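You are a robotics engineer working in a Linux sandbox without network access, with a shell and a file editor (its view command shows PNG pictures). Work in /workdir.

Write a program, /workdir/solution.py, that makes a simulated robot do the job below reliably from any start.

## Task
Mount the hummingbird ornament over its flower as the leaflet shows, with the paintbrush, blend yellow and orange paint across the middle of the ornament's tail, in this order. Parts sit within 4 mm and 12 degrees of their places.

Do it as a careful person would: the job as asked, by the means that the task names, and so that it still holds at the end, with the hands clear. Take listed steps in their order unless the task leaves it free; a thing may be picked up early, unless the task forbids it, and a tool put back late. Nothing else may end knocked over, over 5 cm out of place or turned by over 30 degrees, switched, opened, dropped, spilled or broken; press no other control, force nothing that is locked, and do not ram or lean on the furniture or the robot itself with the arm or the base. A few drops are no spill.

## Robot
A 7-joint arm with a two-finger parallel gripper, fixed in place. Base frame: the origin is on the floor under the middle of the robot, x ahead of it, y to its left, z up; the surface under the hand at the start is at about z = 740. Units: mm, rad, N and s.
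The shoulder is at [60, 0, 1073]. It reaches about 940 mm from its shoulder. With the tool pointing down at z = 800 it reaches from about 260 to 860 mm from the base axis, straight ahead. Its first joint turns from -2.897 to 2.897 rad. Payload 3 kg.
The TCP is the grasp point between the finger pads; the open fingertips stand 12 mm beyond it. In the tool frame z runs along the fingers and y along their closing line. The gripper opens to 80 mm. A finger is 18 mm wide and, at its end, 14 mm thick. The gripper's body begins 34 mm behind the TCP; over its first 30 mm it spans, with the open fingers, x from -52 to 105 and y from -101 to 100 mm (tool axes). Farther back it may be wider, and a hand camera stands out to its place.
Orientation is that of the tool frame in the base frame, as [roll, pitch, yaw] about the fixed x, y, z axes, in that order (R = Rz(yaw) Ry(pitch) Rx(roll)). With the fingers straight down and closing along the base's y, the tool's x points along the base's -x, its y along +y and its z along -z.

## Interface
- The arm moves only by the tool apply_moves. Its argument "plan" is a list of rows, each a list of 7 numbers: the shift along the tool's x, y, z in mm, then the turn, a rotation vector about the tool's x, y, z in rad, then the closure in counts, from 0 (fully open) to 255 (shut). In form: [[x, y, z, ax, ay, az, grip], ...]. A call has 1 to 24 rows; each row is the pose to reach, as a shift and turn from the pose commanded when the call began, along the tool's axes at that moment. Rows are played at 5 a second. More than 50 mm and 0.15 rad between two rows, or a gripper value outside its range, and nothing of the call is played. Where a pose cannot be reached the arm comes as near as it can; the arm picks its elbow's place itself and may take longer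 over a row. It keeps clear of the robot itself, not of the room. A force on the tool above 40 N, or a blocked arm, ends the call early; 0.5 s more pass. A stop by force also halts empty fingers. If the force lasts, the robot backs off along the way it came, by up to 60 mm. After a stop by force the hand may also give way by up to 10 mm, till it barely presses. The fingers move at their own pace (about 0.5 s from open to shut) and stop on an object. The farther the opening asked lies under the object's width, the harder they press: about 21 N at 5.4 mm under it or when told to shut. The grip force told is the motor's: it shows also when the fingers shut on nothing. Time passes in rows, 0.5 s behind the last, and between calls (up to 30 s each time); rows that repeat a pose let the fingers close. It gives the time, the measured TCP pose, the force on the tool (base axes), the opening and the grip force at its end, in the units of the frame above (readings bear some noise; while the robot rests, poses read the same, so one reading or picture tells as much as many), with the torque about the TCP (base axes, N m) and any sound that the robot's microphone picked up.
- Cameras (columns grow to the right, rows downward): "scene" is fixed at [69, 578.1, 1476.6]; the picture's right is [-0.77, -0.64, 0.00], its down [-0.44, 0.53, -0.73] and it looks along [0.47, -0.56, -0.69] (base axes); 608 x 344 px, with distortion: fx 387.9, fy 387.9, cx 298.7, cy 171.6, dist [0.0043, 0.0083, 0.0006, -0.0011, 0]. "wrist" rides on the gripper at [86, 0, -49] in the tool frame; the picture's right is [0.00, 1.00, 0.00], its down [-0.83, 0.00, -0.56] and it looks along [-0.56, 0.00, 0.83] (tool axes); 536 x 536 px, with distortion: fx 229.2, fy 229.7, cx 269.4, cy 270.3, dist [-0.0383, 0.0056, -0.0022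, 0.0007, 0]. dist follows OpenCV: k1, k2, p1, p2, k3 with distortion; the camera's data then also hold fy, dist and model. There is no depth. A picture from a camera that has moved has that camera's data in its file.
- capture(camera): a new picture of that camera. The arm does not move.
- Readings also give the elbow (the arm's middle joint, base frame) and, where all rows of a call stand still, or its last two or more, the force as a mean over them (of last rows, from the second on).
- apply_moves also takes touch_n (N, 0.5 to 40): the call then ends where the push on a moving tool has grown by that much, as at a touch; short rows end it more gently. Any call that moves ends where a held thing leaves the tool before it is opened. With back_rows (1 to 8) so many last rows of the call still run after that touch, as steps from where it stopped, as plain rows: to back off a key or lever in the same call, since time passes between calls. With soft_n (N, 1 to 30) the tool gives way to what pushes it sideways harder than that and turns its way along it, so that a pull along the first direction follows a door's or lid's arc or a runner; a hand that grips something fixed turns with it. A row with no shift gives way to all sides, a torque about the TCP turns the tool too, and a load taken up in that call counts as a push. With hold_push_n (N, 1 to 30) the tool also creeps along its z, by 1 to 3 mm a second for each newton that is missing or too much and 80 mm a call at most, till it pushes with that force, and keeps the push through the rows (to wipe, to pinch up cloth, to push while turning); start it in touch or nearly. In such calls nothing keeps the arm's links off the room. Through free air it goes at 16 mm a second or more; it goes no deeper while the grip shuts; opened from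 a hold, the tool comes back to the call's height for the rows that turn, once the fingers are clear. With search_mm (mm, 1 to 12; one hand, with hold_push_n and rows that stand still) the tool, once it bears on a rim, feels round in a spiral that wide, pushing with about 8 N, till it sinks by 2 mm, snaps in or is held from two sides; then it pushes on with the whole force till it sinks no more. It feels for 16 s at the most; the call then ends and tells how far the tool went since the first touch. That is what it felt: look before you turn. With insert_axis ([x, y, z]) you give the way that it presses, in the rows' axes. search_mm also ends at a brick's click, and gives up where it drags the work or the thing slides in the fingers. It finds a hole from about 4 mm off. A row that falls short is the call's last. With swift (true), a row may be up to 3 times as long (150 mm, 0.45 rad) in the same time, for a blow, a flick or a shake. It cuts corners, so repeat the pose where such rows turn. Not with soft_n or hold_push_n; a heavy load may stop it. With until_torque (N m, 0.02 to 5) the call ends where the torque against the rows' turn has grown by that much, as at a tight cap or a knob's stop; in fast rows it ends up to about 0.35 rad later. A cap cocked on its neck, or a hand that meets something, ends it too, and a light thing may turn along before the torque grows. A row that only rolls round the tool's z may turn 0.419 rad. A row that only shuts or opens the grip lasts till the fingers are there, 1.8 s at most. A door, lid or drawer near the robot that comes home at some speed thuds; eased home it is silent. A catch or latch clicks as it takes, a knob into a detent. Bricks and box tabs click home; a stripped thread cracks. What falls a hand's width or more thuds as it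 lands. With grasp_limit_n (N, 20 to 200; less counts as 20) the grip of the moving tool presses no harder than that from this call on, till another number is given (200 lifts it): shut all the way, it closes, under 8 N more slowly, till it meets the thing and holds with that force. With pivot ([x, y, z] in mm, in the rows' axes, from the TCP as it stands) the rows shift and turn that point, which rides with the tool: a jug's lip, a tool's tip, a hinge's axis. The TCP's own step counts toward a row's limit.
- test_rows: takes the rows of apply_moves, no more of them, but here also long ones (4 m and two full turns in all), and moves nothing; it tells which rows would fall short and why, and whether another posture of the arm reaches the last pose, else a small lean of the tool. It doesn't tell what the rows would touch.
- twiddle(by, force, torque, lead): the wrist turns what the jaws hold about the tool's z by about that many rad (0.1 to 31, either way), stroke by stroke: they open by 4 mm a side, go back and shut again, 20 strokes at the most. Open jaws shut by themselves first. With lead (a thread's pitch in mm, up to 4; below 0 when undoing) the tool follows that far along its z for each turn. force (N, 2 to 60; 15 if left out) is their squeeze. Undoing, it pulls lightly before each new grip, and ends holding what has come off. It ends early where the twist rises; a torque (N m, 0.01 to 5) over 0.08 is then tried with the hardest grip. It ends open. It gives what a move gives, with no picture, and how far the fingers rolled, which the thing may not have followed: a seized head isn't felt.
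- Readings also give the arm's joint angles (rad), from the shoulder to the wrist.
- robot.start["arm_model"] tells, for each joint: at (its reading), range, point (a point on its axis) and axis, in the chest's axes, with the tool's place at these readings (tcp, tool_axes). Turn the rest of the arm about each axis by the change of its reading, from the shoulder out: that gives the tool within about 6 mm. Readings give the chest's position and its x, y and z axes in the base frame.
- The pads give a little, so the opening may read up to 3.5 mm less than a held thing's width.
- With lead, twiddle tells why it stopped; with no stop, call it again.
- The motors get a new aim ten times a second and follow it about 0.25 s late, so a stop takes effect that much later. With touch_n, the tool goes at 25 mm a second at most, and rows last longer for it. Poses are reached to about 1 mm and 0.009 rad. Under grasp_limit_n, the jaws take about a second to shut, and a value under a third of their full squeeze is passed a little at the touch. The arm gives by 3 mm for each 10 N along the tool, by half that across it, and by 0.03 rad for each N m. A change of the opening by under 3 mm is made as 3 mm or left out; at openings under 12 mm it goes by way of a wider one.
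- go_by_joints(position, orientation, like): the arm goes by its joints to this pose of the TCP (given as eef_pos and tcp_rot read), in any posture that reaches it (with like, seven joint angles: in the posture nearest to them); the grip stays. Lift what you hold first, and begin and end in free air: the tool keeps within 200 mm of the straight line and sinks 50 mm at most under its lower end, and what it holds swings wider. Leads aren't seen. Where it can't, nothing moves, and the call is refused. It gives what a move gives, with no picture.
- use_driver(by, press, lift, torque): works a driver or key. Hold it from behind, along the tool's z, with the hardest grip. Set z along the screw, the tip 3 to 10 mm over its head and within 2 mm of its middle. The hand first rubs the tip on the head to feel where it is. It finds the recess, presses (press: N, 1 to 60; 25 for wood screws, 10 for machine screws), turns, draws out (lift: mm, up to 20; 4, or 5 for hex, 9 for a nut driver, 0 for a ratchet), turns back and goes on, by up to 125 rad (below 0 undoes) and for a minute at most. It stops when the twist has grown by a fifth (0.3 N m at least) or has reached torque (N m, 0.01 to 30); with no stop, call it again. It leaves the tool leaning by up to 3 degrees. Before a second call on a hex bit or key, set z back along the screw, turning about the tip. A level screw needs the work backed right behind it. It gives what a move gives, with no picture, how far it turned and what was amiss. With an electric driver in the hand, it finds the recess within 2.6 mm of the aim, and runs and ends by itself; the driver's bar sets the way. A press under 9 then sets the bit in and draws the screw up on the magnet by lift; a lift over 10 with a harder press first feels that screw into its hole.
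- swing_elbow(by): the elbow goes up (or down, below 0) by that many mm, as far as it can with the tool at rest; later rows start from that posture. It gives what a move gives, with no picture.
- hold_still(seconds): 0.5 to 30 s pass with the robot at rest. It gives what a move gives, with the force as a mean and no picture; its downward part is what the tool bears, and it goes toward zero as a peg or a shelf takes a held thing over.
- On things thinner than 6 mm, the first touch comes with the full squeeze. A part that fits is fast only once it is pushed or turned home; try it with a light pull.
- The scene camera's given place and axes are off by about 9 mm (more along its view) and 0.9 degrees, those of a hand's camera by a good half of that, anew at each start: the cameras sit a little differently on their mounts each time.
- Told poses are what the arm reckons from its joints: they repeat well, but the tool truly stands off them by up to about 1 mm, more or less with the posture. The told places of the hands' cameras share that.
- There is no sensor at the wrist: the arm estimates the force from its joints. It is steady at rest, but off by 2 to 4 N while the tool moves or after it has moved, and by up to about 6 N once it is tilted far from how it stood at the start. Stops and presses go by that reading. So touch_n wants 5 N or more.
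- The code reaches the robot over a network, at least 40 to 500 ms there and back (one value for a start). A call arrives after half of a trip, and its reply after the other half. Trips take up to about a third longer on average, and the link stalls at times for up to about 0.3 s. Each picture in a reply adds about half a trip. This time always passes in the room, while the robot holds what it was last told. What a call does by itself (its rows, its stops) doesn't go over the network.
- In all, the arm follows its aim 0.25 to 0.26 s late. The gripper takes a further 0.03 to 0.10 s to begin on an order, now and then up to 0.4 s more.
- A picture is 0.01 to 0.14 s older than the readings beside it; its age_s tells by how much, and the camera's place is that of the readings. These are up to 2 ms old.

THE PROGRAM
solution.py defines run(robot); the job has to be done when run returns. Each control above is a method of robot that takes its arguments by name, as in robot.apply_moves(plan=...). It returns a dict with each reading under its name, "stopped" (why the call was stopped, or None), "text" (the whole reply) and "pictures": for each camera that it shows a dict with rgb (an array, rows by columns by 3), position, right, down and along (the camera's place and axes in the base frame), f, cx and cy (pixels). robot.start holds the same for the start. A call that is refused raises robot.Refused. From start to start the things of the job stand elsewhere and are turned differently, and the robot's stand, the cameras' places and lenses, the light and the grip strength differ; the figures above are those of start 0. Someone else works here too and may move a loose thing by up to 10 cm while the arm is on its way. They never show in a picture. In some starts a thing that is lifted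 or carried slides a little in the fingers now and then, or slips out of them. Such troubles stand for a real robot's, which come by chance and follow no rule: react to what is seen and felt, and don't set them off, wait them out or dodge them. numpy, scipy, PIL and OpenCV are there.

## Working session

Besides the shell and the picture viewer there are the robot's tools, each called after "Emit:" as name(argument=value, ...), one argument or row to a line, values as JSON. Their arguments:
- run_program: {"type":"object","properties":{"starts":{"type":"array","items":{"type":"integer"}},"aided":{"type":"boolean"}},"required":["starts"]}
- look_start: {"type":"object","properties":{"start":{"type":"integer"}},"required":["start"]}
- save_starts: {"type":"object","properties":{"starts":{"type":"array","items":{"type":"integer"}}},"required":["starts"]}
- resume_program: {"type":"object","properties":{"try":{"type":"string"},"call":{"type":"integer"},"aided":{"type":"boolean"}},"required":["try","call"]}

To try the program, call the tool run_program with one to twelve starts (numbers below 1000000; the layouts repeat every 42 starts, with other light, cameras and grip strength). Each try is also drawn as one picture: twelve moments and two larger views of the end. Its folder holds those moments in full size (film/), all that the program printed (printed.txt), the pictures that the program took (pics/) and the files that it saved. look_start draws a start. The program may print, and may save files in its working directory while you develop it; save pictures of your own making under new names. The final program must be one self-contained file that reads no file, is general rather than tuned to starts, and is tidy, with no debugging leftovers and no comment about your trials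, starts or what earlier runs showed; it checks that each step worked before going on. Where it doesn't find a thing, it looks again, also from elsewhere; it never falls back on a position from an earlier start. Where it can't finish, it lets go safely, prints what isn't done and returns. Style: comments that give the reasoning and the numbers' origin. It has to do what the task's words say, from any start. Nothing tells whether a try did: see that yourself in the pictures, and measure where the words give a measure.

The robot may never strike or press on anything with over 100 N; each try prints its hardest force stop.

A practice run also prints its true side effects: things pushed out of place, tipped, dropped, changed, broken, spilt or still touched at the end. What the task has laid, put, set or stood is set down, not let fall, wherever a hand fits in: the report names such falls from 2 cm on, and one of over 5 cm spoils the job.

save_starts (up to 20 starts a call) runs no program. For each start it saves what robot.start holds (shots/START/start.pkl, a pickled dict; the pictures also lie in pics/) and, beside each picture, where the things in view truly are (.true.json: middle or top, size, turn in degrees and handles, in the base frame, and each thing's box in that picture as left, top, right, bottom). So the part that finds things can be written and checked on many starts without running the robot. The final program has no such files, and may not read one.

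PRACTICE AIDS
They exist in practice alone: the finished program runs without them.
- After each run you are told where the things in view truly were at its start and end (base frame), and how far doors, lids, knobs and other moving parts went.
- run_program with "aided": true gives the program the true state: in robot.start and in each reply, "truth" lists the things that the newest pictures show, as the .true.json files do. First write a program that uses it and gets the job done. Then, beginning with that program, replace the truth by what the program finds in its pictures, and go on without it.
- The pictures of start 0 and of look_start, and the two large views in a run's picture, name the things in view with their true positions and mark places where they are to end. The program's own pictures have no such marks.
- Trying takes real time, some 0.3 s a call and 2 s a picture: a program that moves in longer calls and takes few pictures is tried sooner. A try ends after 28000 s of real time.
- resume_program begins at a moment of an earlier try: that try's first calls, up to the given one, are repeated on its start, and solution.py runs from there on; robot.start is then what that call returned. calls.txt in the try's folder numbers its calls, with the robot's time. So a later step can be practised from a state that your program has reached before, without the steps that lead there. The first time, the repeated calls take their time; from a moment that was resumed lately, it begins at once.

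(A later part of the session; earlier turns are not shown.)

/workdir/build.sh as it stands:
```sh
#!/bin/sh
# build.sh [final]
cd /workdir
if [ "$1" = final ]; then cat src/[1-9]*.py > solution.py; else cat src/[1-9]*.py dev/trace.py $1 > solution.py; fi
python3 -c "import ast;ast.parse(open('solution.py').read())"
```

```bash
cd /workdir && sed -n 200,400p src/75_job.py; cat src/80_mount.py
```

```text
        T, shape, points = self.scene.poses[name], SHAPES[name], self.scene.cloud(name, *ignored)
        options = [(grasp.cost + pose_cost(T @ entry(grasp), grasp, points), grasp)
                   for grasp in grasps_of(shape) + makeshift_grasps_of(shape)]
        return sorted((option for option in options if option[0] < math.inf), key=lambda option: option[0])

    def move(self, name, options, use):
        grasp, T = self.plan_resting(name, options, use)
        self.take(name, grasp)
        self.put_down(T)

    def make_room(self, name):
        """Moves away another of the loose parts, if that is what keeps the hand from a thing."""
        for other in SEATS:
            if other in self.scene.poses and other not in self.scene.mounted + [name] and self.grasp_options(name, other):
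                self.find(other)
                return self.move(other, self.grasp_options(other), lambda grasp: 0.0)
        raise Setback(f"the hand cannot get at the {name}")

    def free_places(self, name, count=3):
        """Clear places on the table where the arm is nimble, the nearest to the plinth first."""
        scene = self.scene
        places = grid(range(-700, 701, 25), range(-700, 701, 25), TABLE)
        radius = np.linalg.norm((places - SHOULDER)[:, :2], axis=1)
        keep = (np.abs(radius - 520) < 140) & scene.on_table(places, 110) & (np.abs(np.arctan2(
            places[:, 1], places[:, 0])) < 110 * DEG)
        places, radius = places[keep], radius[keep]
        room = KDTree(scene.cloud(name)[:, :2]).query(places[:, :2])[0] - SHAPES[name].radius
        costs = (np.linalg.norm(places - scene.poses["plinth"][:3, 3], axis=1) / 5 + np.abs(radius - 520) / 3
                 - np.minimum(room, 110) + 1000 * (room < 20))
        chosen = []
        for _ in range(count):
            chosen.append(places[costs.argmin()])
            costs[np.linalg.norm(places - chosen[-1], axis=1) < 100] = math.inf
        return chosen

    def plan_resting(self, name, options, use):
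        """Picks one of the options (cost, grasp), and a pose on the table to put the thing in.
        Best is one from which it can be taken for the use; else it should end nearer upright."""
        shape, points, places = SHAPES[name], self.scene.cloud(name), self.free_places(name)
        useful = ([grasp for grasp in grasps_of(shape) if grasp.cost < 1 and use(grasp) < 10]
                  or [grasp for grasp in grasps_of(shape) if grasp.cost >= 1 and use(grasp) < 10])
        # Only upright does a thing surely stay as it is put; the flower may rest on any petal.
        plans, insistence = [], 1 + 5 * (self.moves[name] + (shape is FLOWER))
        self.moves[name] += 1
        for stance in stances_of(shape):
            holds = list(itertools.islice((option for option in options
                                           if fits_over_table(stance.pose @ option[1].tool, option[1])), 12))
            if holds:
                onward = [grasp for grasp in useful if fits_over_table(stance.rest @ grasp.tool, grasp)]
                lean = 1 - stance.rest[2, 2]
                cost = 0.3 * stance.fall + (min(insistence * lean, 5.5) if onward else 6 + 10 * lean)
                foreseen = onward[::1 + len(onward) // 12] if stance.fall < 0.1 else []
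                plans.append((cost, stance.pose, holds, foreseen))
        best, choice = math.inf, None
        for least, start, holds, onward in sorted(plans, key=lambda plan: plan[0]):
            for place, yaw in itertools.product(places, YAWS[::3]):
                if least + holds[0][0] + 0.8 >= best:
                    break
                T = shift(*place[:2]) @ yaw @ start
                cost, grasp = min(((least + cost + pose_cost(T @ grasp.tool, grasp, points), grasp)
                                   for cost, grasp in holds), key=lambda option: option[0])
                if onward and cost < best:
                    cost += min([5] + [pose_cost(T @ other.tool, other, points) for other in onward])
                if cost < best:
                    best, choice = cost, (grasp, T)
        if choice is None:
            raise Setback(f"no way to move the {name}")
        return choice

    def take(self, name, grasp):
        arm, scene = self.arm, self.scene
        planned = scene.poses[name]
        arm.set_gap(grasp.opening)
        self.go(planned @ entry(grasp) @ shift(z=-APPROACH))
        view = self.look()
        T, quality = self.refit(name, [view])
        distance, angle = difference(T, planned)
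        if quality < GOOD - 0.1 or distance > 8 or angle > 12 * DEG:
            raise Setback(f"the {name} is not where it was")
        scene.note(name, T)
        goal = scene.poses[name] @ entry(grasp)
        way = line(view.tool, goal @ shift(z=-30), 8) + line(goal @ shift(z=-30), goal, 3)
        arm.play(way, view.tool, touch_n=8)
        if difference(arm.pose, goal)[0] > 3:
            arm.slide(arm.pose @ shift(z=-30))
            raise Setback(f"the fingers met something on their way to the {name}")
        # Closing centres the part between the pads and lines it up with them; the rest of the
        # arm's error stays in the grip.
        error = inverse(goal) @ arm.look().tool
        arm.set_gap(0, grasp_limit_n=GRIP_FORCE)
        self.grip = inverse(grasp.tool @ shift(error[0, 3], 0, error[2, 3]) @ turn(rotvec(error)[1] * Y))
        self.held, self.grasp = name, grasp
        del scene.poses[name]
        if not max(grasp.width - 5, EMPTY) < arm.gap < grasp.width + 3.5:
            self.let_go()
            raise Setback(f"the fingers did not close on the {name}")
        self.lift(20)

    def lift(self, guided):
        """Straight up: slowly over the length that a seat may guide it, then till it is clear."""
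        start, room = self.arm.pose, self.room()
        top = next((h for h in range(int(guided) + 20, 100, 10) if room(shift(z=h) @ start) > 10), guided + 20)
        slow_end = shift(z=guided) @ start
        if not self.arm.play(line(start, slow_end, 3) + line(slow_end, shift(z=top) @ start, 8)):
            raise Setback(f"the {self.held} did not come up")

    def check_grip(self, view, height=None):
        """Sees how the held thing sits in the fingers now."""
        if self.arm.gap < EMPTY:
            raise Setback(f"the {self.held} has slipped out")
        kind = {"brush": HeldBrush, "post": HeldRod, "stem": HeldRod}.get(self.held, HeldPart)
        grip, quality = kind(view, SHAPES[self.held], self.grip, self.scene.known()).fit(height)
        if quality < kind.least_quality:
            raise Regrip(f"the {self.held} is not as it should be in the fingers")
        self.grip = grip

    def put_down(self, T):
        """Lowers the held thing into a pose till it touches, and lets go."""
        arm = self.arm
        self.go(shift(z=30) @ T @ inverse(self.grip))
        view = self.look()
        try:
            self.check_grip(view)
        except Regrip:
            pass        # however it sits, the touch ends the way down
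        goal = T @ inverse(self.grip)
        if height_of(HAND_BOXES, goal) < 2:
            goal = shift(z=-30) @ view.tool
        # The way ends 3 mm low, or where the fingertips would meet the table.
        low = shift(z=-min(3.0, height_of(finger_boxes(self.grasp.opening), goal) - 0.5)) @ goal
        over = shift(z=12) @ low
        arm.play(line(view.tool, over, 4) + line(over, low, 1), view.tool, touch_n=5.5)
        self.let_go()

    def lay_aside(self, use):
        name = self.held
        self.put_down(self.plan_resting(name, [(0.0, self.present_grasp())], use)[1])

    def present_grasp(self):
        return self.grasp._replace(tool=inverse(self.grip))

    def let_go(self):
        """Opens the fingers and draws the hand back along them."""
        arm = self.arm
        self.scene.note(self.held, arm.pose @ self.grip)
        self.held = None
        arm.set_gap(self.grasp.opening)
        start = arm.pose
        arm.play(line(start, start @ shift(z=-20), 4) + line(start @ shift(z=-20), start @ shift(z=-APPROACH), 9),
                 touch_n=12)

    def take_stock(self):
        """After a setback: if the fingers are empty, the thing lies somewhere below them."""
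        self.arm.wait()
        if self.held and self.arm.gap < EMPTY:
            self.lost_at[self.held] = np.r_[(self.arm.pose @ self.grip)[:2, 3], TABLE]
            self.held = None
        room, here = self.room(), self.arm.pose
        if room(here) < 18:     # routes need that much; the better way out is up or back along the fingers
            self.arm.slide(max([raised(here, 25), here @ shift(z=-25)], key=room), 4, touch_n=10)


# ---------------------------------------------------------------------------------------------
# Mounting the parts
# ---------------------------------------------------------------------------------------------

HOVER = 12.0        # from this high the camera sees under the part to the mouth of its seat
# The seats have 1 mm of play, so tries 0.8 mm apart leave no gap. The tries reach farther along
# the camera's view, where a picture tells least.
TRIES = sorted(grid(np.arange(-3, 4) * 0.8, np.arange(-2, 3) * 0.8, 0), key=lambda p: math.hypot(p[0], 1.4 * p[1]))


class Assembler(Handler):
    def seat_pose(self, name, height=0.0):
        """Where a part belongs, or so much farther up its holder. The holder's measured pose
        gives the place, the plinth the turn."""
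        seat = SEATS[name]
        T = self.scene.poses[seat.holder] @ shift(z=height) @ seat.place
        return T if seat.holder == "plinth" else pose(T[:3, 3], (self.seat_pose(seat.holder) @ seat.place)[:3, :3])

    def true_place(self, name):
        """Where a part belongs when post and stem stand straight."""
        return self.scene.poses[name] if name == "plinth" else self.true_place(SEATS[name].holder) @ SEATS[name].place

    def tool_at(self, name, way, height):
        return self.seat_pose(name, height) @ way @ inverse(self.grip)

    def height_over_seat(self, name, way):
        return (self.arm.pose @ self.grip @ inverse(way))[2, 3] - self.seat_pose(name)[2, 3]

    def ways_in(self, name, grasp, points, margin=2.0):
        """How a part can be mounted with a grasp, the cheapest first: (cost, turn, height of the
        release). The palm may meet the stem before a leaf is down; the leaf then slides the rest."""
        ways, seat = [], SEATS[name]
        for way in seat.turns:
            T = self.seat_pose(name) @ way @ grasp.tool
            if T[2, 2] > 0.1 or clearance(shift(z=seat.travel + HOVER + 10) @ T, grasp.width, points) < margin + 2:
                ways.append((math.inf, way, 0))
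                continue
            # From less than 25 degrees above it, the camera misjudges how far off the mouth is.
            eye = apply(shift(z=HOVER) @ T, self.arm.mount.told[:3, 3]) - self.seat_pose(name)[:3, 3]
            blind = 5 * max(0.0, math.sin(25 * DEG) - unit(eye)[2])
            ways.append(min(((pose_cost(shift(z=early) @ T, grasp, points, margin) + blind + 0.05 * early, way, early)
                             for early in ((0, 3, 6, 9, 12) if SHAPES[name] is LEAF else (0,))),
                            key=lambda option: option[0]))
        if name == "flower":
            # Its eight petals do not tell how its square socket lies, so two turns are needed.
            pairs = [[a, b] for a, b in zip(ways, ways[1:] + ways[:1])]
            return sorted(min(pairs, key=lambda pair: pair[0][0] + pair[1][0]), key=lambda option: -option[0])
        return [min(ways, key=lambda option: option[0])]

    def mounting_use(self, name):
        points, costs = self.scene.cloud(name), {}

        def use(grasp):
            key = grasp.tool.tobytes()
            if key not in costs:
                costs[key] = self.ways_in(name, grasp, points)[0][0] if grasp.cost < MOVING_ONLY else math.inf
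            return costs[key]

        return use

    def sight(self, name, views, T, spread, starts, about=None):
        """Fits a thing near a pose; returns its pose and the share of its outline that is seen.

        Parallel edges are easily taken for each other, so the fit is begun from several sides:
        from the pose itself, and from each of the starts (changes of it) both ways."""
        hiding = self.scene.known(name) + self.load(views[-1])
        fits = [fit(views, SHAPES[name], T, spread, T if about is None else about, hiding, (4, 3, 2, 2), start)
                for start in [np.zeros(6), *starts, *np.negative(starts)]]
        return max([(fits[0][0], fits[0][1] + 0.04)] + fits[1:], key=lambda option: option[1])

    def sight_plinth(self, view):
        """The fit leaves room for the arm's own error in height and tilt, which a low view would
        otherwise take for a shift; that part of it is then dropped."""
        before = self.scene.poses["plinth"]
        T, support = self.sight("plinth", [view], before, (2, 2, 0.5, 0.003, 0.003, 0.03), 4 * np.eye(6)[:2])
        if support > 0.6:
            change = inverse(before) @ T
            self.scene.note("plinth", before @ shift(*change[:2, 3]) @ turn(rotvec(change)[2] * Z))
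        return support > 0.6

    def sight_holder(self, name, view):
        """Updates plinth and holder from the picture that also shows the held part, so that the
        camera's remaining error is the same for both. False if the holder's top is not seen."""
        scene, holder = self.scene, SEATS[name].holder
        if not self.sight_plinth(view):
            self.find("plinth")
            raise Setback("the plinth was not where it had been")
        if holder == "plinth":
            return True
        whole = in_sight(view, apply(scene.poses[holder], SHAPES[holder].marks[-1]), self.load(view)).all()
        if whole:
            # Post and stem have 1 mm of play in holes 16 mm deep, so they may lean by 3.5 degrees.
            T, support = self.sight(holder, [view], self.seat_pose(holder), (0.5, 0.5, 0, 0.03, 0.03, 0.05),
                                    0.04 * np.eye(6)[3:5])
        else:
            T, support = self.sight(holder, [view], scene.poses[holder], (0.3, 0.3, 0, 0.008, 0.008, 0.02), [])
        if support > 0.6:
            scene.poses[holder] = T
        return whole and support > 0.6

    def approach(self, name, way):
        """Stops high up and to one side, where the held part cannot hide its holder."""
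        high, room = self.tool_at(name, way, SEATS[name].travel + 45), self.room()
        aside = unit(np.cross(Z, apply(high, self.arm.mount.told[:3, 3]) - high[:3, 3]))
        self.go(max((pose(side * aside) @ high for side in (35, -35)), key=lambda T: min(room(T), 30) - strain(T)))
        view = self.look()
        self.check_grip(view)
        if not self.sight_holder(name, view):
            self.confirm(SEATS[name].holder)
        self.go(self.tool_at(name, way, SEATS[name].travel + HOVER + 5))

    def align(self, name, way):
        """Brings the held part over the mouth of its seat; returns the tool's pose."""
        for _ in range(5):
            view = self.look()
            self.check_grip(view)
            self.sight_holder(name, view)
            goal = self.tool_at(name, way, SEATS[name].travel + HOVER)
            distance, angle = difference(view.tool @ self.grip, goal @ self.grip)
            if distance < 1.2 and angle < 1.5 * DEG:
                return view.tool
            if min(map(self.room(), line(view.tool, goal, 8))) < 2:
                raise Regrip(f"the {name} has turned too far in the fingers")
            if not self.arm.slide(goal, 4, view.tool, touch_n=9):
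                self.lift(10)
                raise Regrip(f"the {name} met something over its seat")
        raise Setback(f"the {name} could not be lined up")

    def try_mouth(self, name, way, offset, origin):
        """Lowers the part through the mouth of its seat. If it meets the rim, it comes back up
        and the height of that touch is returned."""
        arm, travel = self.arm, SEATS[name].travel
        over, inside = (pose(offset) @ self.tool_at(name, way, travel + h) for h in (3, -8))
        # At 0.8 mm a row, the arm's lag adds only some 3 N to a touch.
        arm.play(line(origin, over, 2.5, 0.06) + line(over, inside, 0.8), origin, touch_n=6)
        if arm.gap < EMPTY:
            raise Setback(f"the {name} has slipped out")
        height = self.height_over_seat(name, way) - travel
        if height < -6.5:       # more than a picture misjudges the height by
            return None
        arm.slide(shift(z=3 - min(height, 0)) @ arm.pose, 1.5)
        return height

    def enter(self, name, ways):
        """Finds the seat's mouth by eye, and where that misses, by feel; returns the way that fits."""
        arm, travel = self.arm, SEATS[name].travel
        self.approach(name, ways[0][1])
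        for offsets in (TRIES[:1], TRIES[:5], TRIES[5:13]):
            for _, way, early in ways:
                origin = self.align(name, way)
                for offset in offsets:
                    sight = turn(heading(apply(origin, arm.mount.told[:3, 3]) - origin[:3, 3]) * Z)
                    touch = self.try_mouth(name, way, apply(sight, offset), origin)
                    if touch is None:
                        return way, early
                    view = arm.look()
                    origin = view.tool
                    # An early touch tells how far from the camera the part is, which no picture
                    # does. A late one may only mean that it has wedged in the mouth.
                    felt = (arm.pose @ self.grip)[2, 3] - touch if touch > 1 else None
                    self.check_grip(view, felt if len(offsets) == 1 else None)
                arm.slide(shift(z=HOVER - 3) @ arm.pose, 4)
        raise Regrip(f"the {name} does not find its seat")

    def push_home(self, name, way, early):
        """Down along the holder, which now guides the part: till it bears, or to the release height."""
        for force in (7, 12):
            left = self.height_over_seat(name, way)
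            if left > early + 2.5:
                down = self.seat_pose(name, early or -4)[:3, 3] - self.seat_pose(name, left)[:3, 3]
                self.arm.slide(pose(down) @ self.arm.pose, 1.5, touch_n=force)

    def straighten(self, name):
        """Sets the holder upright by the part on its top. The upper leaf's weight would tip the
        stem again, so that is first leant the other way over all its play. This levers its foot
        to the leaf's side of the hole, where the wall props it."""
        holder, start = SEATS[name].holder, self.arm.pose
        for lean in (3.7, 0) if name == "flower" else (0,):
            step = (self.true_place(name) @ shift(y=lean))[:3, 3] - self.seat_pose(name)[:3, 3]
            self.arm.slide(pose(step * (1, 1, 0)) @ start, 0.8, touch_n=6)
        self.scene.poses[holder] = self.true_place(holder)

    def misplacement(self, name, T):
        """How far a part's middle is off its place, and by what angle. The stem's play in its
        hole is no fault of the parts on it."""
        off = apply(T, SHAPES[name].middle) - apply(self.true_place(name), SHAPES[name].middle)
        aside = max(0.0, math.hypot(*off[:2]) - {"flower": 2.0, "upper leaf": 1.2}.get(name, 0.0))
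        return math.hypot(aside, off[2]), difference(T, self.true_place(name))[1]

    def before_camera(self, name):
        """Whether the camera has a part's seat near and well within its view."""
        local = apply(inverse(self.arm.pose @ self.arm.mount.told) @ self.seat_pose(name), SHAPES[name].middle)
        return bool(np.linalg.norm(local) < 240 and angle_between(local, Z) < 38 * DEG)

    def confirm(self, name):
        """Looks whether a part sits in its seat. If not, it and what rests on it count as loose."""
        scene, views, T, support = self.scene, [], None, 0.0
        for side in [None] * self.before_camera(name) + [70, -70, 0, 120]:
            view = (self.look() if side is None else
                    self.look_at(apply(self.seat_pose(name), SHAPES[name].middle), 150, 50, side))
            if not self.sight_plinth(view):
                if side is not None:
                    self.find("plinth")     # someone may have moved it
                    views = []
                continue
            views.append(view)
            T, support = self.sight(name, views, self.seat_pose(name), (1, 1, 3, 0.05, 0.05, 0.1), 2 * np.eye(6)[:3])
            distance, angle = self.misplacement(name, T)
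            # The task's 4 mm and 12 degrees, less what one picture, or several, may be off.
            if support > 0.6 and distance < 2.5 + 0.3 * len(views) and angle < (8 + 0.7 * len(views)) * DEG:
                scene.poses[name] = self.seat_pose(name)
                scene.mounted += [name] * (name not in scene.mounted)
                return
        scene.poses[name] = T if support > 0.6 else self.seat_pose(name)
        scene.mounted = [part for part in scene.mounted if name not in (part, SEATS[part].holder)]
        raise Setback(f"the {name} does not sit in its place")

    def confirm_all(self):
        """Post and stem are mostly hidden by now; what they carry tells how they stand."""
        for name in ("bird", "flower", "upper leaf", "lower leaf"):
            self.confirm(name)

    def take_off(self, name):
        options = self.grasp_options(name)
        self.scene.mounted.remove(name)
        self.move(name, options, self.mounting_use(name))

    def mount(self, name):
        if self.held not in (None, name):
            self.lay_aside(self.mounting_use(self.held))
        if name in self.lost_at and np.linalg.norm((self.lost_at[name] - self.seat_pose(name)[:3, 3])[:2]) < 5:
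            del self.lost_at[name]      # lost right over its seat, it may have dropped in
            return self.confirm(name)
        order = list(SEATS)
        if self.held is None:
            # If it has come off again, the later parts are in the hand's way.
            for later in order[:order.index(name):-1]:
                if later in self.scene.mounted:
                    self.take_off(later)
            self.fetch(name, self.mounting_use(name))
        try:
            ways = self.ways_in(name, self.present_grasp(), self.scene.cloud(), 0.3)
            if ways[0][0] == math.inf:
                raise Regrip(f"the {name} cannot be mounted as it is held")
            way, early = self.enter(name, ways)
        except Regrip:
            self.lay_aside(self.mounting_use(name))
            raise
        self.push_home(name, way, early)
        if name in ("flower", "bird"):
            self.straighten(name)
        self.let_go()
        self.confirm(name)
```

```bash
cd /workdir && cat src/85_paint.py src/90_run.py; cat dev/trace.py
```

```text
# ---------------------------------------------------------------------------------------------
# Painting. A stroke takes 1 to 2 N, less than the arm can feel. But at that force the brush
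# pivots between the pads, or the post leans in its hole. So the brush is pressed past the surface
# by more than any error, and still cannot press any harder.
# ---------------------------------------------------------------------------------------------

# A face has z as its normal. That of the tail lies in its middle, with x towards the body.
TAIL_FACE = shift(-25.5, 1, 36.5) @ turn(18 * DEG * Y)
DISH_FLOOR = 2.4
BRISTLES, BRISTLE_RADIUS = BRUSH_TIP - 4.7 * X, 3.5     # they touch things like a ball of this size
LEAD = 2.8      # their point lays the paint this far ahead of where they touch
HANDLE = Shape([rings((-89.2, 4), (60, 4), sides=8)[:, [2, 0, 1]]])
PRESS = 3.6     # up to 2.5 mm are taken up by the give of pads and bird; the rest covers the errors
# The tail is a fan 21 mm wide whose middle third is 9 mm long; paint spreads 1.5 mm round a
# stroke, with a soft edge of 2 mm more. The strokes lie side by side and follow the feathers,
# since strokes from side to side would twist the bird on its peg. They run towards the tip: leant
# that way, the post comes back by the bird's weight, leant forward it would stay so.
# The outer feathers are shorter. Yellow leads at the tip's end and orange at the body's, and in
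# between the two are mixed.
LANES = (0, -3, 3, -6, 6, -8.5, 8.5)
STROKES = {colour: np.array([((end + 7.2, 0.93 * y), (end + 0.04 * y * y, y)) for y in LANES])
           for colour, end in [("yellow", -4.3), ("orange", -3.7)]}
# The hue, (green - blue) / (red - blue), is the same in glare and shade. The bare tail has about
# 0.47. A coat of yellow raises it, and one of orange on the yellow lowers it, by so much.
HUE_STEPS = {"yellow": 0.2, "orange": -0.15}

# attitude: the brush's. aside: the hand's step from touching the face to seeing it past the brush.
Setup = collections.namedtuple("Setup", "face attitude aside")


def ahead_of(setup):
    """The way along the face that the brush points."""
    return unit((setup.attitude[:3, 0] @ setup.face[:3, :3])[:2])


def slant_of(setup):
    return angle_between(setup.attitude[:3, 0], setup.face[:3, 2]) - 90 * DEG


def dipping_cost(setup):
    return 3 * abs(slant_of(setup) - 35 * DEG)


def stroking_cost(setup):
    """Best is a brush that points at the body and is drawn. One that points at the tip has to be
    pushed, and to stand steeper, so that its ferrule clears the bird's back. What pivots or points
    across the feathers twists the bird."""
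    along, across = ahead_of(setup)
    cost = dipping_cost(setup) if along > 0 else 2.5 + 8 * abs(slant_of(setup) - 54 * DEG)
    return cost + 1.5 * abs(across) + 3 * abs(setup.attitude[:3, 2] @ setup.face[:3, 1]) + 10 * (abs(across) > 0.7)


def hues(view, colour, face):
    """The hues at eight spots along each of a colour's strokes, [spot, lane], a little in from
    the tail's edge. Bare or painted, the tail is warm in colour; spots that are not give nan."""
    starts, ends = np.swapaxes(STROKES[colour] * (0.9, 0.88), 0, 1)
    pixels = view.project(apply(face, np.linspace(starts, ends, 8) @ [X, Y]))
    red, green, blue = np.moveaxis(sample(view.image, pixels), -1, 0)
    return np.where(sample(colour_map(view, "warm"), pixels) > 0.5, (green - blue) / np.maximum(red - blue, 10), np.nan)


class Painter(Assembler):
    def __init__(self, robot):
        super().__init__(robot)
        self.brush_home = None
        self.painted = []
        self.hues_before = {}

    def brush_at(self, setup, point=(0, 0)):
        """The tool's pose with the brush just touching a face, for painting a point of it."""
        touch = apply(setup.face, (*(point - LEAD * ahead_of(setup)), BRISTLE_RADIUS))
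        return pose(touch) @ setup.attitude @ shift(*-BRISTLES) @ inverse(rolled(self.grip, -Y))

    def step_aside(self, setup, room):
        """The step to a free place for seeing a face, or None. It goes up and to one side, and as
        far forward as keeps the face off the picture's edge, which is 50 degrees from its middle."""
        T, forward, options = self.brush_at(setup), unit(setup.attitude[:3, 0] * (1, 1, 0)), []
        for far, high, side in itertools.product((0, 8, 16), (18, 26), (15, -15)):
            step = far * forward + high * Z + side * T[:3, 1]
            off = angle_between(apply(inverse(pose(step) @ T @ self.arm.mount.told), setup.face[:3, 3]), Z)
            least = min(map(room, line(shift(z=18) @ T, pose(step) @ T, 8)))
            if least > 6:
                options.append((max(off / DEG, 38) + (far + high) / 8 - min(least, 15) / 4, step))
        return min(options, key=lambda option: option[0], default=(0, None))[1]

    def hover_over(self, face, cost):
        """Takes the brush to above a face, and returns the setup that suits the cost and the arm best."""
        points, present, options = self.scene.cloud(), posture(self.arm.pose), []
        for yaw, pitch, roll in itertools.product(YAWS, (25, 32, 36, 40, 48, 56), (0, -12, 12)):
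            setup = Setup(face, yaw @ turn(pitch * DEG * Y) @ turn(roll * DEG * X), None)
            T = self.brush_at(setup)
            if slant_of(setup) > 21 * DEG and strain(T) < 10:
                way = 0.0 if present is None else np.abs(posture(T)[0] - present[0]).max()
                options.append((cost(setup) + 2 * strain(T) + abs(roll) / 50 + 0.1 * way, setup, T))
        room = self.room()
        for _, setup, T in sorted(options, key=lambda option: option[0]):
            # The strokes reach 8 mm to either side.
            if (all(clearance(T @ shift(y=y), self.arm.gap, points, (HANDLE, self.grip)) > 4 for y in (0, -8, 8))
                    and all(room(shift(z=z) @ T) > 8 for z in (18, 29))):
                aside = self.step_aside(setup, room)
                if aside is not None and find_route(self.arm.pose, shift(z=40) @ T, room):
                    self.go(shift(z=40) @ T)
                    return setup._replace(aside=aside)
        raise Regrip("the brush cannot get there as it is held")

    def guide(self, stops):
        """Moves through (pose, step) pairs, and backs off from anything that is felt."""
        way, last = [], self.arm.pose
        for T, step in stops:
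            way, last = way + line(last, T, step), T
        if not self.arm.play(way, touch_n=10):
            self.arm.slide(shift(z=20) @ self.arm.pose, 4)
            raise Setback("the brush met something")

    def peek(self, setup):
        """A picture of a face from aside, which also tells how the brush now sits in the fingers."""
        T = self.brush_at(setup)
        self.guide([(shift(z=18) @ T, 5), (pose(setup.aside) @ T, 5)])
        view = self.look()
        self.check_grip(view)
        return view

    def stroke(self, setup, start, end, depth, gain=0.0):
        """One stroke between two points of a face, going deeper by the gain. It rests a row at both
        ends, as the arm cuts corners. A drawn brush is pressed square to its length, so that its tip
        stays put; a pushed one square to the face, so that it never pulls against the stroke."""
        drawn = (end - start) @ ahead_of(setup) < 0
        out = setup.attitude[:3, 2] if drawn else 0.7 * setup.face[:3, 2]
        self.guide([(pose(-down * out) @ self.brush_at(setup, point), step) for point, down, step in [
            (start, -9, 5), (start, depth, 1.5), (start, depth, 1),
            (end, depth + gain, 1.5), (end, depth + gain, 1), (end, -9, 3)]])

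    def dip(self, colour):
        """Draws the brush through the middle of a puddle, till its bristles show that colour."""
        setup = self.hover_over(self.scene.poses["dish"] @ shift(*PAINTS[colour], DISH_FLOOR), dipping_cost)
        around = grid(range(-18, 19, 2), range(-18, 19, 2), 1)
        seen = Evidence([self.look_aside(self.peek(setup))]).at(colour, apply(setup.face, around))
        if seen.sum() < 30:     # of some 80 points that a puddle covers
            self.find("dish")
            raise Setback(f"the {colour} paint was not where it had been")
        middle = np.average(around, 0, seen)[:2]
        for depth in (2.5, 4, 6):
            self.stroke(setup, middle + 3 * ahead_of(setup), middle, depth)
            view = self.peek(setup)
            bristles = apply(view.tool @ self.grip, grid(range(79, 87), [-0.7, 0, 0.7], 1))
            if sample(colour_map(view, colour), view.project(bristles)).mean() > 0.4:
                return
        raise Setback(f"the brush does not take up the {colour} paint")

    def measure_bird(self):
        """The bird may sit some degrees askew, which moves its tail; so it is seen from two sides."""
        self.confirm_all()
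        views = [self.look_at(apply(self.seat_pose("bird"), (-15, 0, 36)), 130, *angles) for angles in [(10, 0), (45, 90)]]
        T, support = self.sight("bird", views, self.seat_pose("bird"), (1, 1, 1.5, 0.04, 0.04, 0.12),
                                np.diag([2.5, 2.5, 0, 0, 0, 0.1])[[0, 1, 5]])
        if support < 0.5:
            raise Setback("the bird could not be measured")
        self.scene.poses["bird"] = T

    def tail(self):
        return self.scene.poses["bird"] @ TAIL_FACE

    def peek_at_tail(self, colour, setup):
        """The share of a full coat of this colour that each spot has; nan where it is not seen.
        The tail's own tip is yellow, so a bird left leaning must not be taken for a painted one."""
        view = self.peek(setup)
        T, support = self.sight("bird", [view], self.scene.poses["bird"], (0.3, 0.3, 0.3, 0.04, 0.04, 0.06),
                                0.05 * np.eye(6)[3:], self.true_place("post"))
        if support > 0.45 and difference(T @ TAIL_FACE, self.tail())[0] > 1.5:
            self.scene.poses["bird"] = T
        now = hues(view, colour, self.tail())
        if np.isnan(now).mean() > 0.6:
            self.measure_bird()
            raise Setback("the bird was not where it had been")
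        return (now - self.hues_before.setdefault(colour, now)) / HUE_STEPS[colour]

    def lay_coat(self, colour, repeat):
        """Strokes the lanes that are not seen to be covered, and returns how many stay thin. With
        each repeat they go deeper, longer and, as the tail falls away to its sides, farther out."""
        self.dip(colour)
        setup = self.hover_over(self.tail(), stroking_cost)
        wanting = np.sum(self.peek_at_tail(colour, setup) >= 0.5, axis=0) < 6
        gain = 0.45 + 0.35 * repeat     # the brush stays pivoted, so it only bears while going deeper
        for k, (start, end) in enumerate(STROKES[colour][wanting] * (1 + 0.15 * repeat, 1 + 0.08 * repeat)):
            self.stroke(setup._replace(face=self.tail()), start, end, PRESS + gain * k, gain)
        return np.sum(np.sum(self.peek_at_tail(colour, setup) < 0.5, axis=0) > 2)

    def paint(self, colour):
        if self.held is None:
            self.measure_bird()
            self.find("dish")
            self.fetch("brush", self.painting_use)
        try:
            # A lane that stays thin after a repeat is one seen over the tail's edge.
            covered = any(self.lay_coat(colour, repeat) <= repeat for repeat in range(3))
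        except Regrip:
            self.lay_aside(self.painting_use)
            raise
        if not covered:
            self.measure_bird()
            raise Setback(f"the {colour} paint does not cover the tail")
        self.painted.append(colour)

    def painting_use(self, grasp):
        """Best is a grasp that also serves to put the brush back."""
        return math.inf if grasp.cost >= MOVING_ONLY else min(self.returning_use(grasp), 4.0)

    def returning_use(self, grasp):
        return 0.0 if self.brush_home is None else self.brush_place(grasp)[0]

    def brush_place(self, grasp):
        """The cost of putting the brush back with a grasp, and the pose for it: its own place or,
        if the ornament now keeps the hand from that, one well within 5 cm and 30 degrees of it."""
        points, best = self.scene.cloud("brush"), (math.inf, None)
        for (x, y, yaw), z in itertools.product([(0, 0, 0), (0, -8, 0), (0, 8, 0), (0, -20, 0), (0, 20, 0), (-20, 0, 0),
                                                 (20, 0, 0), (0, 0, -15), (0, 0, 15)], (0, 6)):
            cost, T = math.hypot(x, y, yaw) / 8 + z / 5, shift(z=z) @ self.brush_home @ shift(x, y) @ turn(yaw * DEG * Z)
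            if cost < best[0]:
                best = min(best, (cost + pose_cost(T @ grasp.tool, grasp, points, 0.5), T), key=lambda option: option[0])
        return best

    def take(self, name, grasp):
        T = self.scene.poses[name]
        super().take(name, grasp)
        if name == "brush" and self.brush_home is None:
            self.brush_home = T

    def mount(self, name):
        if self.held == "brush":
            self.put_brush_back()
        super().mount(name)

    def put_brush_back(self):
        if self.held is None:
            self.fetch("brush", self.returning_use)
        cost, T = self.brush_place(self.present_grasp())
        if cost == math.inf:
            self.lay_aside(self.returning_use)
            raise Setback("the brush cannot be put back as it is held")
        self.put_down(T)
        self.find("brush")
        distance, angle = difference(self.scene.poses["brush"], self.brush_home)
        if distance > 42 or angle > 25 * DEG:
            raise Setback("the brush has rolled away from its place")
        self.brush_home = None


# ---------------------------------------------------------------------------------------------
# The job
# ---------------------------------------------------------------------------------------------

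PATIENCE = 10       # setbacks that one step may have


class Job(Painter):
    def wanting(self):
        """What is still to be done, in its order, as {description: step}."""
        steps = {} if self.arm.mount.calibrated else {"find the things": self.get_bearings}
        for name in SEATS:
            if name not in self.scene.mounted:
                steps[f"mount the {name}"] = functools.partial(self.mount, name)
        for colour in STROKES:
            if colour not in self.painted:
                steps[f"paint the tail {colour}"] = functools.partial(self.paint, colour)
        if self.brush_home is not None:
            steps["put the brush back"] = self.put_brush_back
        steps["check the ornament"] = self.inspect
        return steps

    def inspect(self):
        self.confirm_all()
        self.stand_clear()

    def stand_clear(self):
        self.look_at(self.scene.middle("plinth"), 380, 20)

    def work(self):
        """Takes the steps till the last has succeeded (True) or one has failed too often."""
        setbacks = collections.Counter()
        while max(setbacks.values(), default=0) < PATIENCE:
            description, step = next(iter(self.wanting().items()))
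            trouble = self.attempt(step)
            if trouble is not None:
                print(f"Could not {description}: {trouble}.")
                setbacks[description] += 1
                self.attempt(self.take_stock)
            elif step == self.inspect:
                return True
        return False

    @staticmethod
    def attempt(step):
        """Returns what went wrong, if anything. Nothing may end the program with a part in hand."""
        try:
            step()
        except Exception as trouble:
            return trouble
        return None

    def set_down_anyhow(self):
        """Over a free place, if the arm gets there, and down till something is felt."""
        self.attempt(lambda: self.go(pose(self.free_places(self.held)[0] + 200 * Z, self.arm.pose[:3, :3])))
        self.arm.slide(shift(z=TABLE - self.arm.pose[2, 3]) @ self.arm.pose, 3, touch_n=6)
        self.let_go()

    def give_up(self):
        """Puts down what is held, in the best way that works, and takes the hand away."""
        for way in [self.put_brush_back] * (self.held == "brush") + [
                lambda: self.lay_aside(lambda grasp: 0.0), self.set_down_anyhow]:
            if self.held is not None:
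                self.attempt(way)
        self.attempt(self.stand_clear)


def run(robot):
    job = Job(robot)
    if job.work():
        print("The ornament is mounted and its tail painted.")
    else:
        job.give_up()
        print("Not done:", "; ".join(job.wanting()))

import pickle,time,builtins
TF=open('trace.txt','w'); NOTES=[]; NTRY=collections.Counter()
def print(*a):
    s=' '.join(map(str,a)); TF.write(s+'\n'); TF.flush()
    if s.startswith(('Could not','Not done','CRASH','DEV','The ornament','pictures','    WATCH','  PUT DOWN')): NOTES.append(s[:110] if not s.startswith('  PUT') else s[2:].split('[')[0])
    if s.startswith('    try'): NTRY[TAG[0][7:]]+=1
    if s.startswith('  COAT'): NTRY[s.split()[1]]+=1
LOG=[]; TAG=['survey']; T0=time.time()
np.set_printoptions(precision=2,suppress=True,linewidth=170)
TN={'leaflet':'leaflet','plinth':'slate plinth','block':'drying block','post':'oak post','stem':'flower stem','dish':'paint dish','rest':'brush rest','brush':'paintbrush','flower':'clay flower','lower leaf':'clay leaf','upper leaf':'clay leaf','bird':'hummingbird ornament'}
JOB=[None]
def f6(T): return f"{T[:3,3].round(2).tolist()} {(rotvec(T)/DEG).round(1).tolist()}"
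class Spy:
    def __init__(s,r): s.r=r; s.n=0; s.start=r.start; s.Refused=r.Refused
    def __getattr__(s,k):
        f=getattr(s.r,k)
        def g(**kw):
            s.n+=1; r=f(**kw)
            if k=='capture':
                j=JOB[0]
                if kw['camera']=='wrist' and j: LOG.append(dict(tag=TAG[0],n=s.n,pic=r['pictures']['wrist'],last={k:x for k,x in j.arm.reading.items() if k not in('pictures','truth')},truth=r.get('truth'),poses=dict(j.scene.poses),held=j.held,grip=j.grip,error=j.arm.mount.error.copy(),told=j.arm.mount.told.copy(),mounted=list(j.scene.mounted),table=None if j.scene.table is None else j.scene.table.points[j.scene.table.vertices],fixtures=j.scene.fixtures,colour=j.arm.mount.table_colour,extra={k:(tuple(x) if k=='grasp' and x else x) for k,x in vars(j).items() if k in('grasp','home')}))
            else:
                o={a:b for a,b in kw.items() if a not in('plan','position','orientation','like','insert_axis')}
                if 'grasp_limit_n' in o or 'hold_push_n' in o or (r['stopped'] and ('as much as was asked' not in r['stopped'] or TAG[0][:6]!='insert')) or 'out of reach' in r['text']:
                    print(f"    #{s.n} {k if k!='apply_moves' else len(kw['plan'])} {o} -> z{r['eef_pos'][2]:.1f} gap{r['finger_gap']} F{r['contact_force']} {str(r['stopped'])[:70] if r['stopped'] else ''}"+(' OUT OF REACH' if 'out of reach' in r['text'] else '')+(' | '+r['text'].split('\n')[0][:260] if 'search_mm' in kw else ''))
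            return r
        return g
def wrapm(cls,name,before=None,after=None):
    f=getattr(cls,name)
    def g(self,*a,**k):
        x=before(self,*a,**k) if before else None
        r=f(self,*a,**k)
        if after: after(self,r,x,*a,**k)
        return r
    setattr(cls,name,g)
def terr(name,T):
    ts=[t for t in (LOG[-1]['truth'] or []) if t['name']==TN[name]]
    if not ts: return ''
    c=apply(T,SHAPES[name].middle); t=min(ts,key=lambda t:np.linalg.norm(c-t['centre']))
    return f"truth d{(c-t['centre']).round(1).tolist()} yaw{t['yaw']} tilt{t['tilt']} z{t['foot_top_z']}"
def tag(t): TAG[0]=t
wrapm(Finder,'__init__',after=lambda s,r,x,rob: JOB.__setitem__(0,s))
wrapm(Finder,'overview',before=lambda s: (tag('survey'),print('  overview p',len(LOG))),after=lambda s,r,x: tag('plinth'))
wrapm(Finder,'get_bearings',after=lambda s,r,x: print('bearings',len(LOG),'cam',f6(s.arm.mount.error),'missing',[n for n in SHAPES if n not in s.scene.poses]))
wrapm(Finder,'find',before=lambda s,n,*a: tag('find '+n),after=lambda s,r,x,n,*a: print(f'found {n} p{len(LOG)-1}',s.scene.middle(n).round(0).tolist(),f'tilt {angle_between(s.scene.poses[n][:3,2],Z)/DEG:.0f}',terr(n,s.scene.poses[n])))
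wrapm(Handler,'take',before=lambda s,n,g: (tag('take '+n),print(f'  take {n} #{s.arm.robot.n} at',g.tool[:3,3].round(1).tolist(),'z',g.tool[:3,2].round(2).tolist(),'y',g.tool[:3,1].round(2).tolist())))
wrapm(Handler,'put_down',before=lambda s,T: (tag('put '+s.held),print(f'  PUT DOWN {s.held} #{s.arm.robot.n}',f6(T))))
Q=[0]
wrapm(HeldPart,'fit',after=lambda s,r,x,*a: Q.__setitem__(0,r[1]))
def gl(s,x,v,*a):
    d=s.grip@inverse(x); print(f'    grip p{len(LOG)-1} q{Q[0]:.2f}',d[[0,2],3].round(1).tolist(),round(rotvec(d)[1]/DEG,1),terr(s.held,v.tool@s.grip),'felt' if a and a[0] else '')
wrapm(Handler,'check_grip',before=lambda s,*a: s.grip,after=lambda s,r,x,*a: gl(s,x,*a))
wrapm(Assembler,'enter',before=lambda s,n,w: (tag('insert '+n),print(f'  insert {n} #{s.arm.robot.n}',[(round(c,1),e) for c,_,e in w])))
wrapm(Assembler,'sight_plinth',before=lambda s,v: s.scene.poses['plinth'],after=lambda s,r,x,v: (not r or difference(x,s.scene.poses['plinth'])[0]>1.5) and print('    PLINTH',r,f6(inverse(x)@s.scene.poses['plinth'])))
wrapm(Assembler,'sight',after=lambda s,r,x,n,*a: n!='plinth' and print(f'    sight {n} p{len(LOG)-1} {r[1]:.2f}',f6(inverse(s.seat_pose(n))@r[0]),terr(n,r[0]) if TAG[0][:4]=='conf' else ''))
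wrapm(Assembler,'try_mouth',after=lambda s,r,x,n,w,o,*a: print(f'    try #{s.arm.robot.n}',o[:2].round(1).tolist(),'IN' if r is None else f'rim {r:.1f}'))
wrapm(Assembler,'push_home',after=lambda s,r,x,n,w,e: print(f'    home at {s.height_over_seat(n,w):.1f} F{s.arm.force[2]}'))
wrapm(Assembler,'straighten',before=lambda s,n: s.arm.pose,after=lambda s,r,x,n: print('    straightened',((s.arm.pose-x)[:3,3]@s.scene.poses['plinth'][:3,:3]).round(1).tolist()))
wrapm(Assembler,'misplacement',after=lambda s,r,x,n,T: print(f'      off {r[0]:.1f} {r[1]/DEG:.1f}'))
wrapm(Assembler,'confirm',before=lambda s,n: tag('confirm '+n))
wrapm(Scene,'watch',before=lambda s,*a: dict(s.poses),after=lambda s,r,x,*a: [print('    WATCH moved',n,round(difference(x[n],s.poses[n])[0])) for n in x if x[n] is not s.poses[n]])
wrapm(Painter,'paint',before=lambda s,c: (tag('paint '+c),print('PAINT',c,'#',s.arm.robot.n)))
wrapm(Painter,'lay_coat',before=lambda s,c,k: tag('paint '+c),after=lambda s,r,x,c,k: print('  COAT',c,k,'thin',r))
wrapm(Painter,'hover_over',after=lambda s,r,x,f,c: print(f'  hover #{s.arm.robot.n} {c.__name__[:4]} {c(r):.1f} brush dir in face',(r.attitude[:3,0]@f[:3,:3]).round(2).tolist(),'side',round(r.attitude[:3,2]@f[:3,1],2),f'strain {strain(s.arm.pose):.1f}','aside',r.aside.round().tolist()))
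wrapm(Painter,'peek_at_tail',before=lambda s,*a: s.tail(),after=lambda s,r,x,c,*a: print(f'    tints p{len(LOG)-1}','MOVED' if difference(x,s.tail())[0] else '',np.median(np.nan_to_num(r,nan=-9),0).astype(float).round(1).tolist(),'nan',int(np.isnan(r).sum())))
import traceback
def _attempt(step):
    try: step()
    except Setback as e: return e
    except Exception as e: print('CRASH',traceback.format_exc()[-900:]); return e
Job.attempt=staticmethod(_attempt)
def _tail(s,*a):
    if a and s.held: return
    tag('end')
    for ang in [(100,15,0)]: s.look_at(apply(s.scene.poses['bird'],(-24,0,36)),*ang)
    print('TAILPIC',len(LOG)-1)
wrapm(Job,'stand_clear',before=lambda s: 'bird' in s.scene.mounted and _tail(s))
_run=run
def final():
    t={}
    for l in LOG:
        leaves=[x for x in l['truth'] or [] if x['name']=='clay leaf']
        t.update({x['name']:x for x in l['truth'] or []})
        if len(leaves)==2: t['l1'],t['l2']=sorted(leaves,key=lambda x:x['centre'][2])
    if 'l1' not in t: return ''
    P=t['slate plinth']; R=turn(-P['yaw']*DEG*Z); s='FINAL'
    for n,nom in {'clay flower':(31,-8,75),'hummingbird ornament':(-27,7,109),'l2':(31,-28,39.5)}.items():
        d=apply(R,np.array(t[n]['centre'])-P['centre'])+(0,0,10)-nom; s+=f" {n.split()[-1][:4]} {np.linalg.norm(d):.1f} t{t[n]['tilt']}"
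    return s
def run(robot):
    try: _run(Spy(robot))
    finally:
        pickle.dump(LOG,open('log.pkl','wb')); print('pictures',len(LOG),'real',round(time.time()-T0),'robot',JOB[0].arm.reading['time_s']); builtins.print(' | '.join(NOTES)[-900:],dict(NTRY),final())
```

```bash
cd /workdir && ./build.sh && df -h . | tail -1
```

```text
/dev/vda        252G  8.1G   74G  10% /
```

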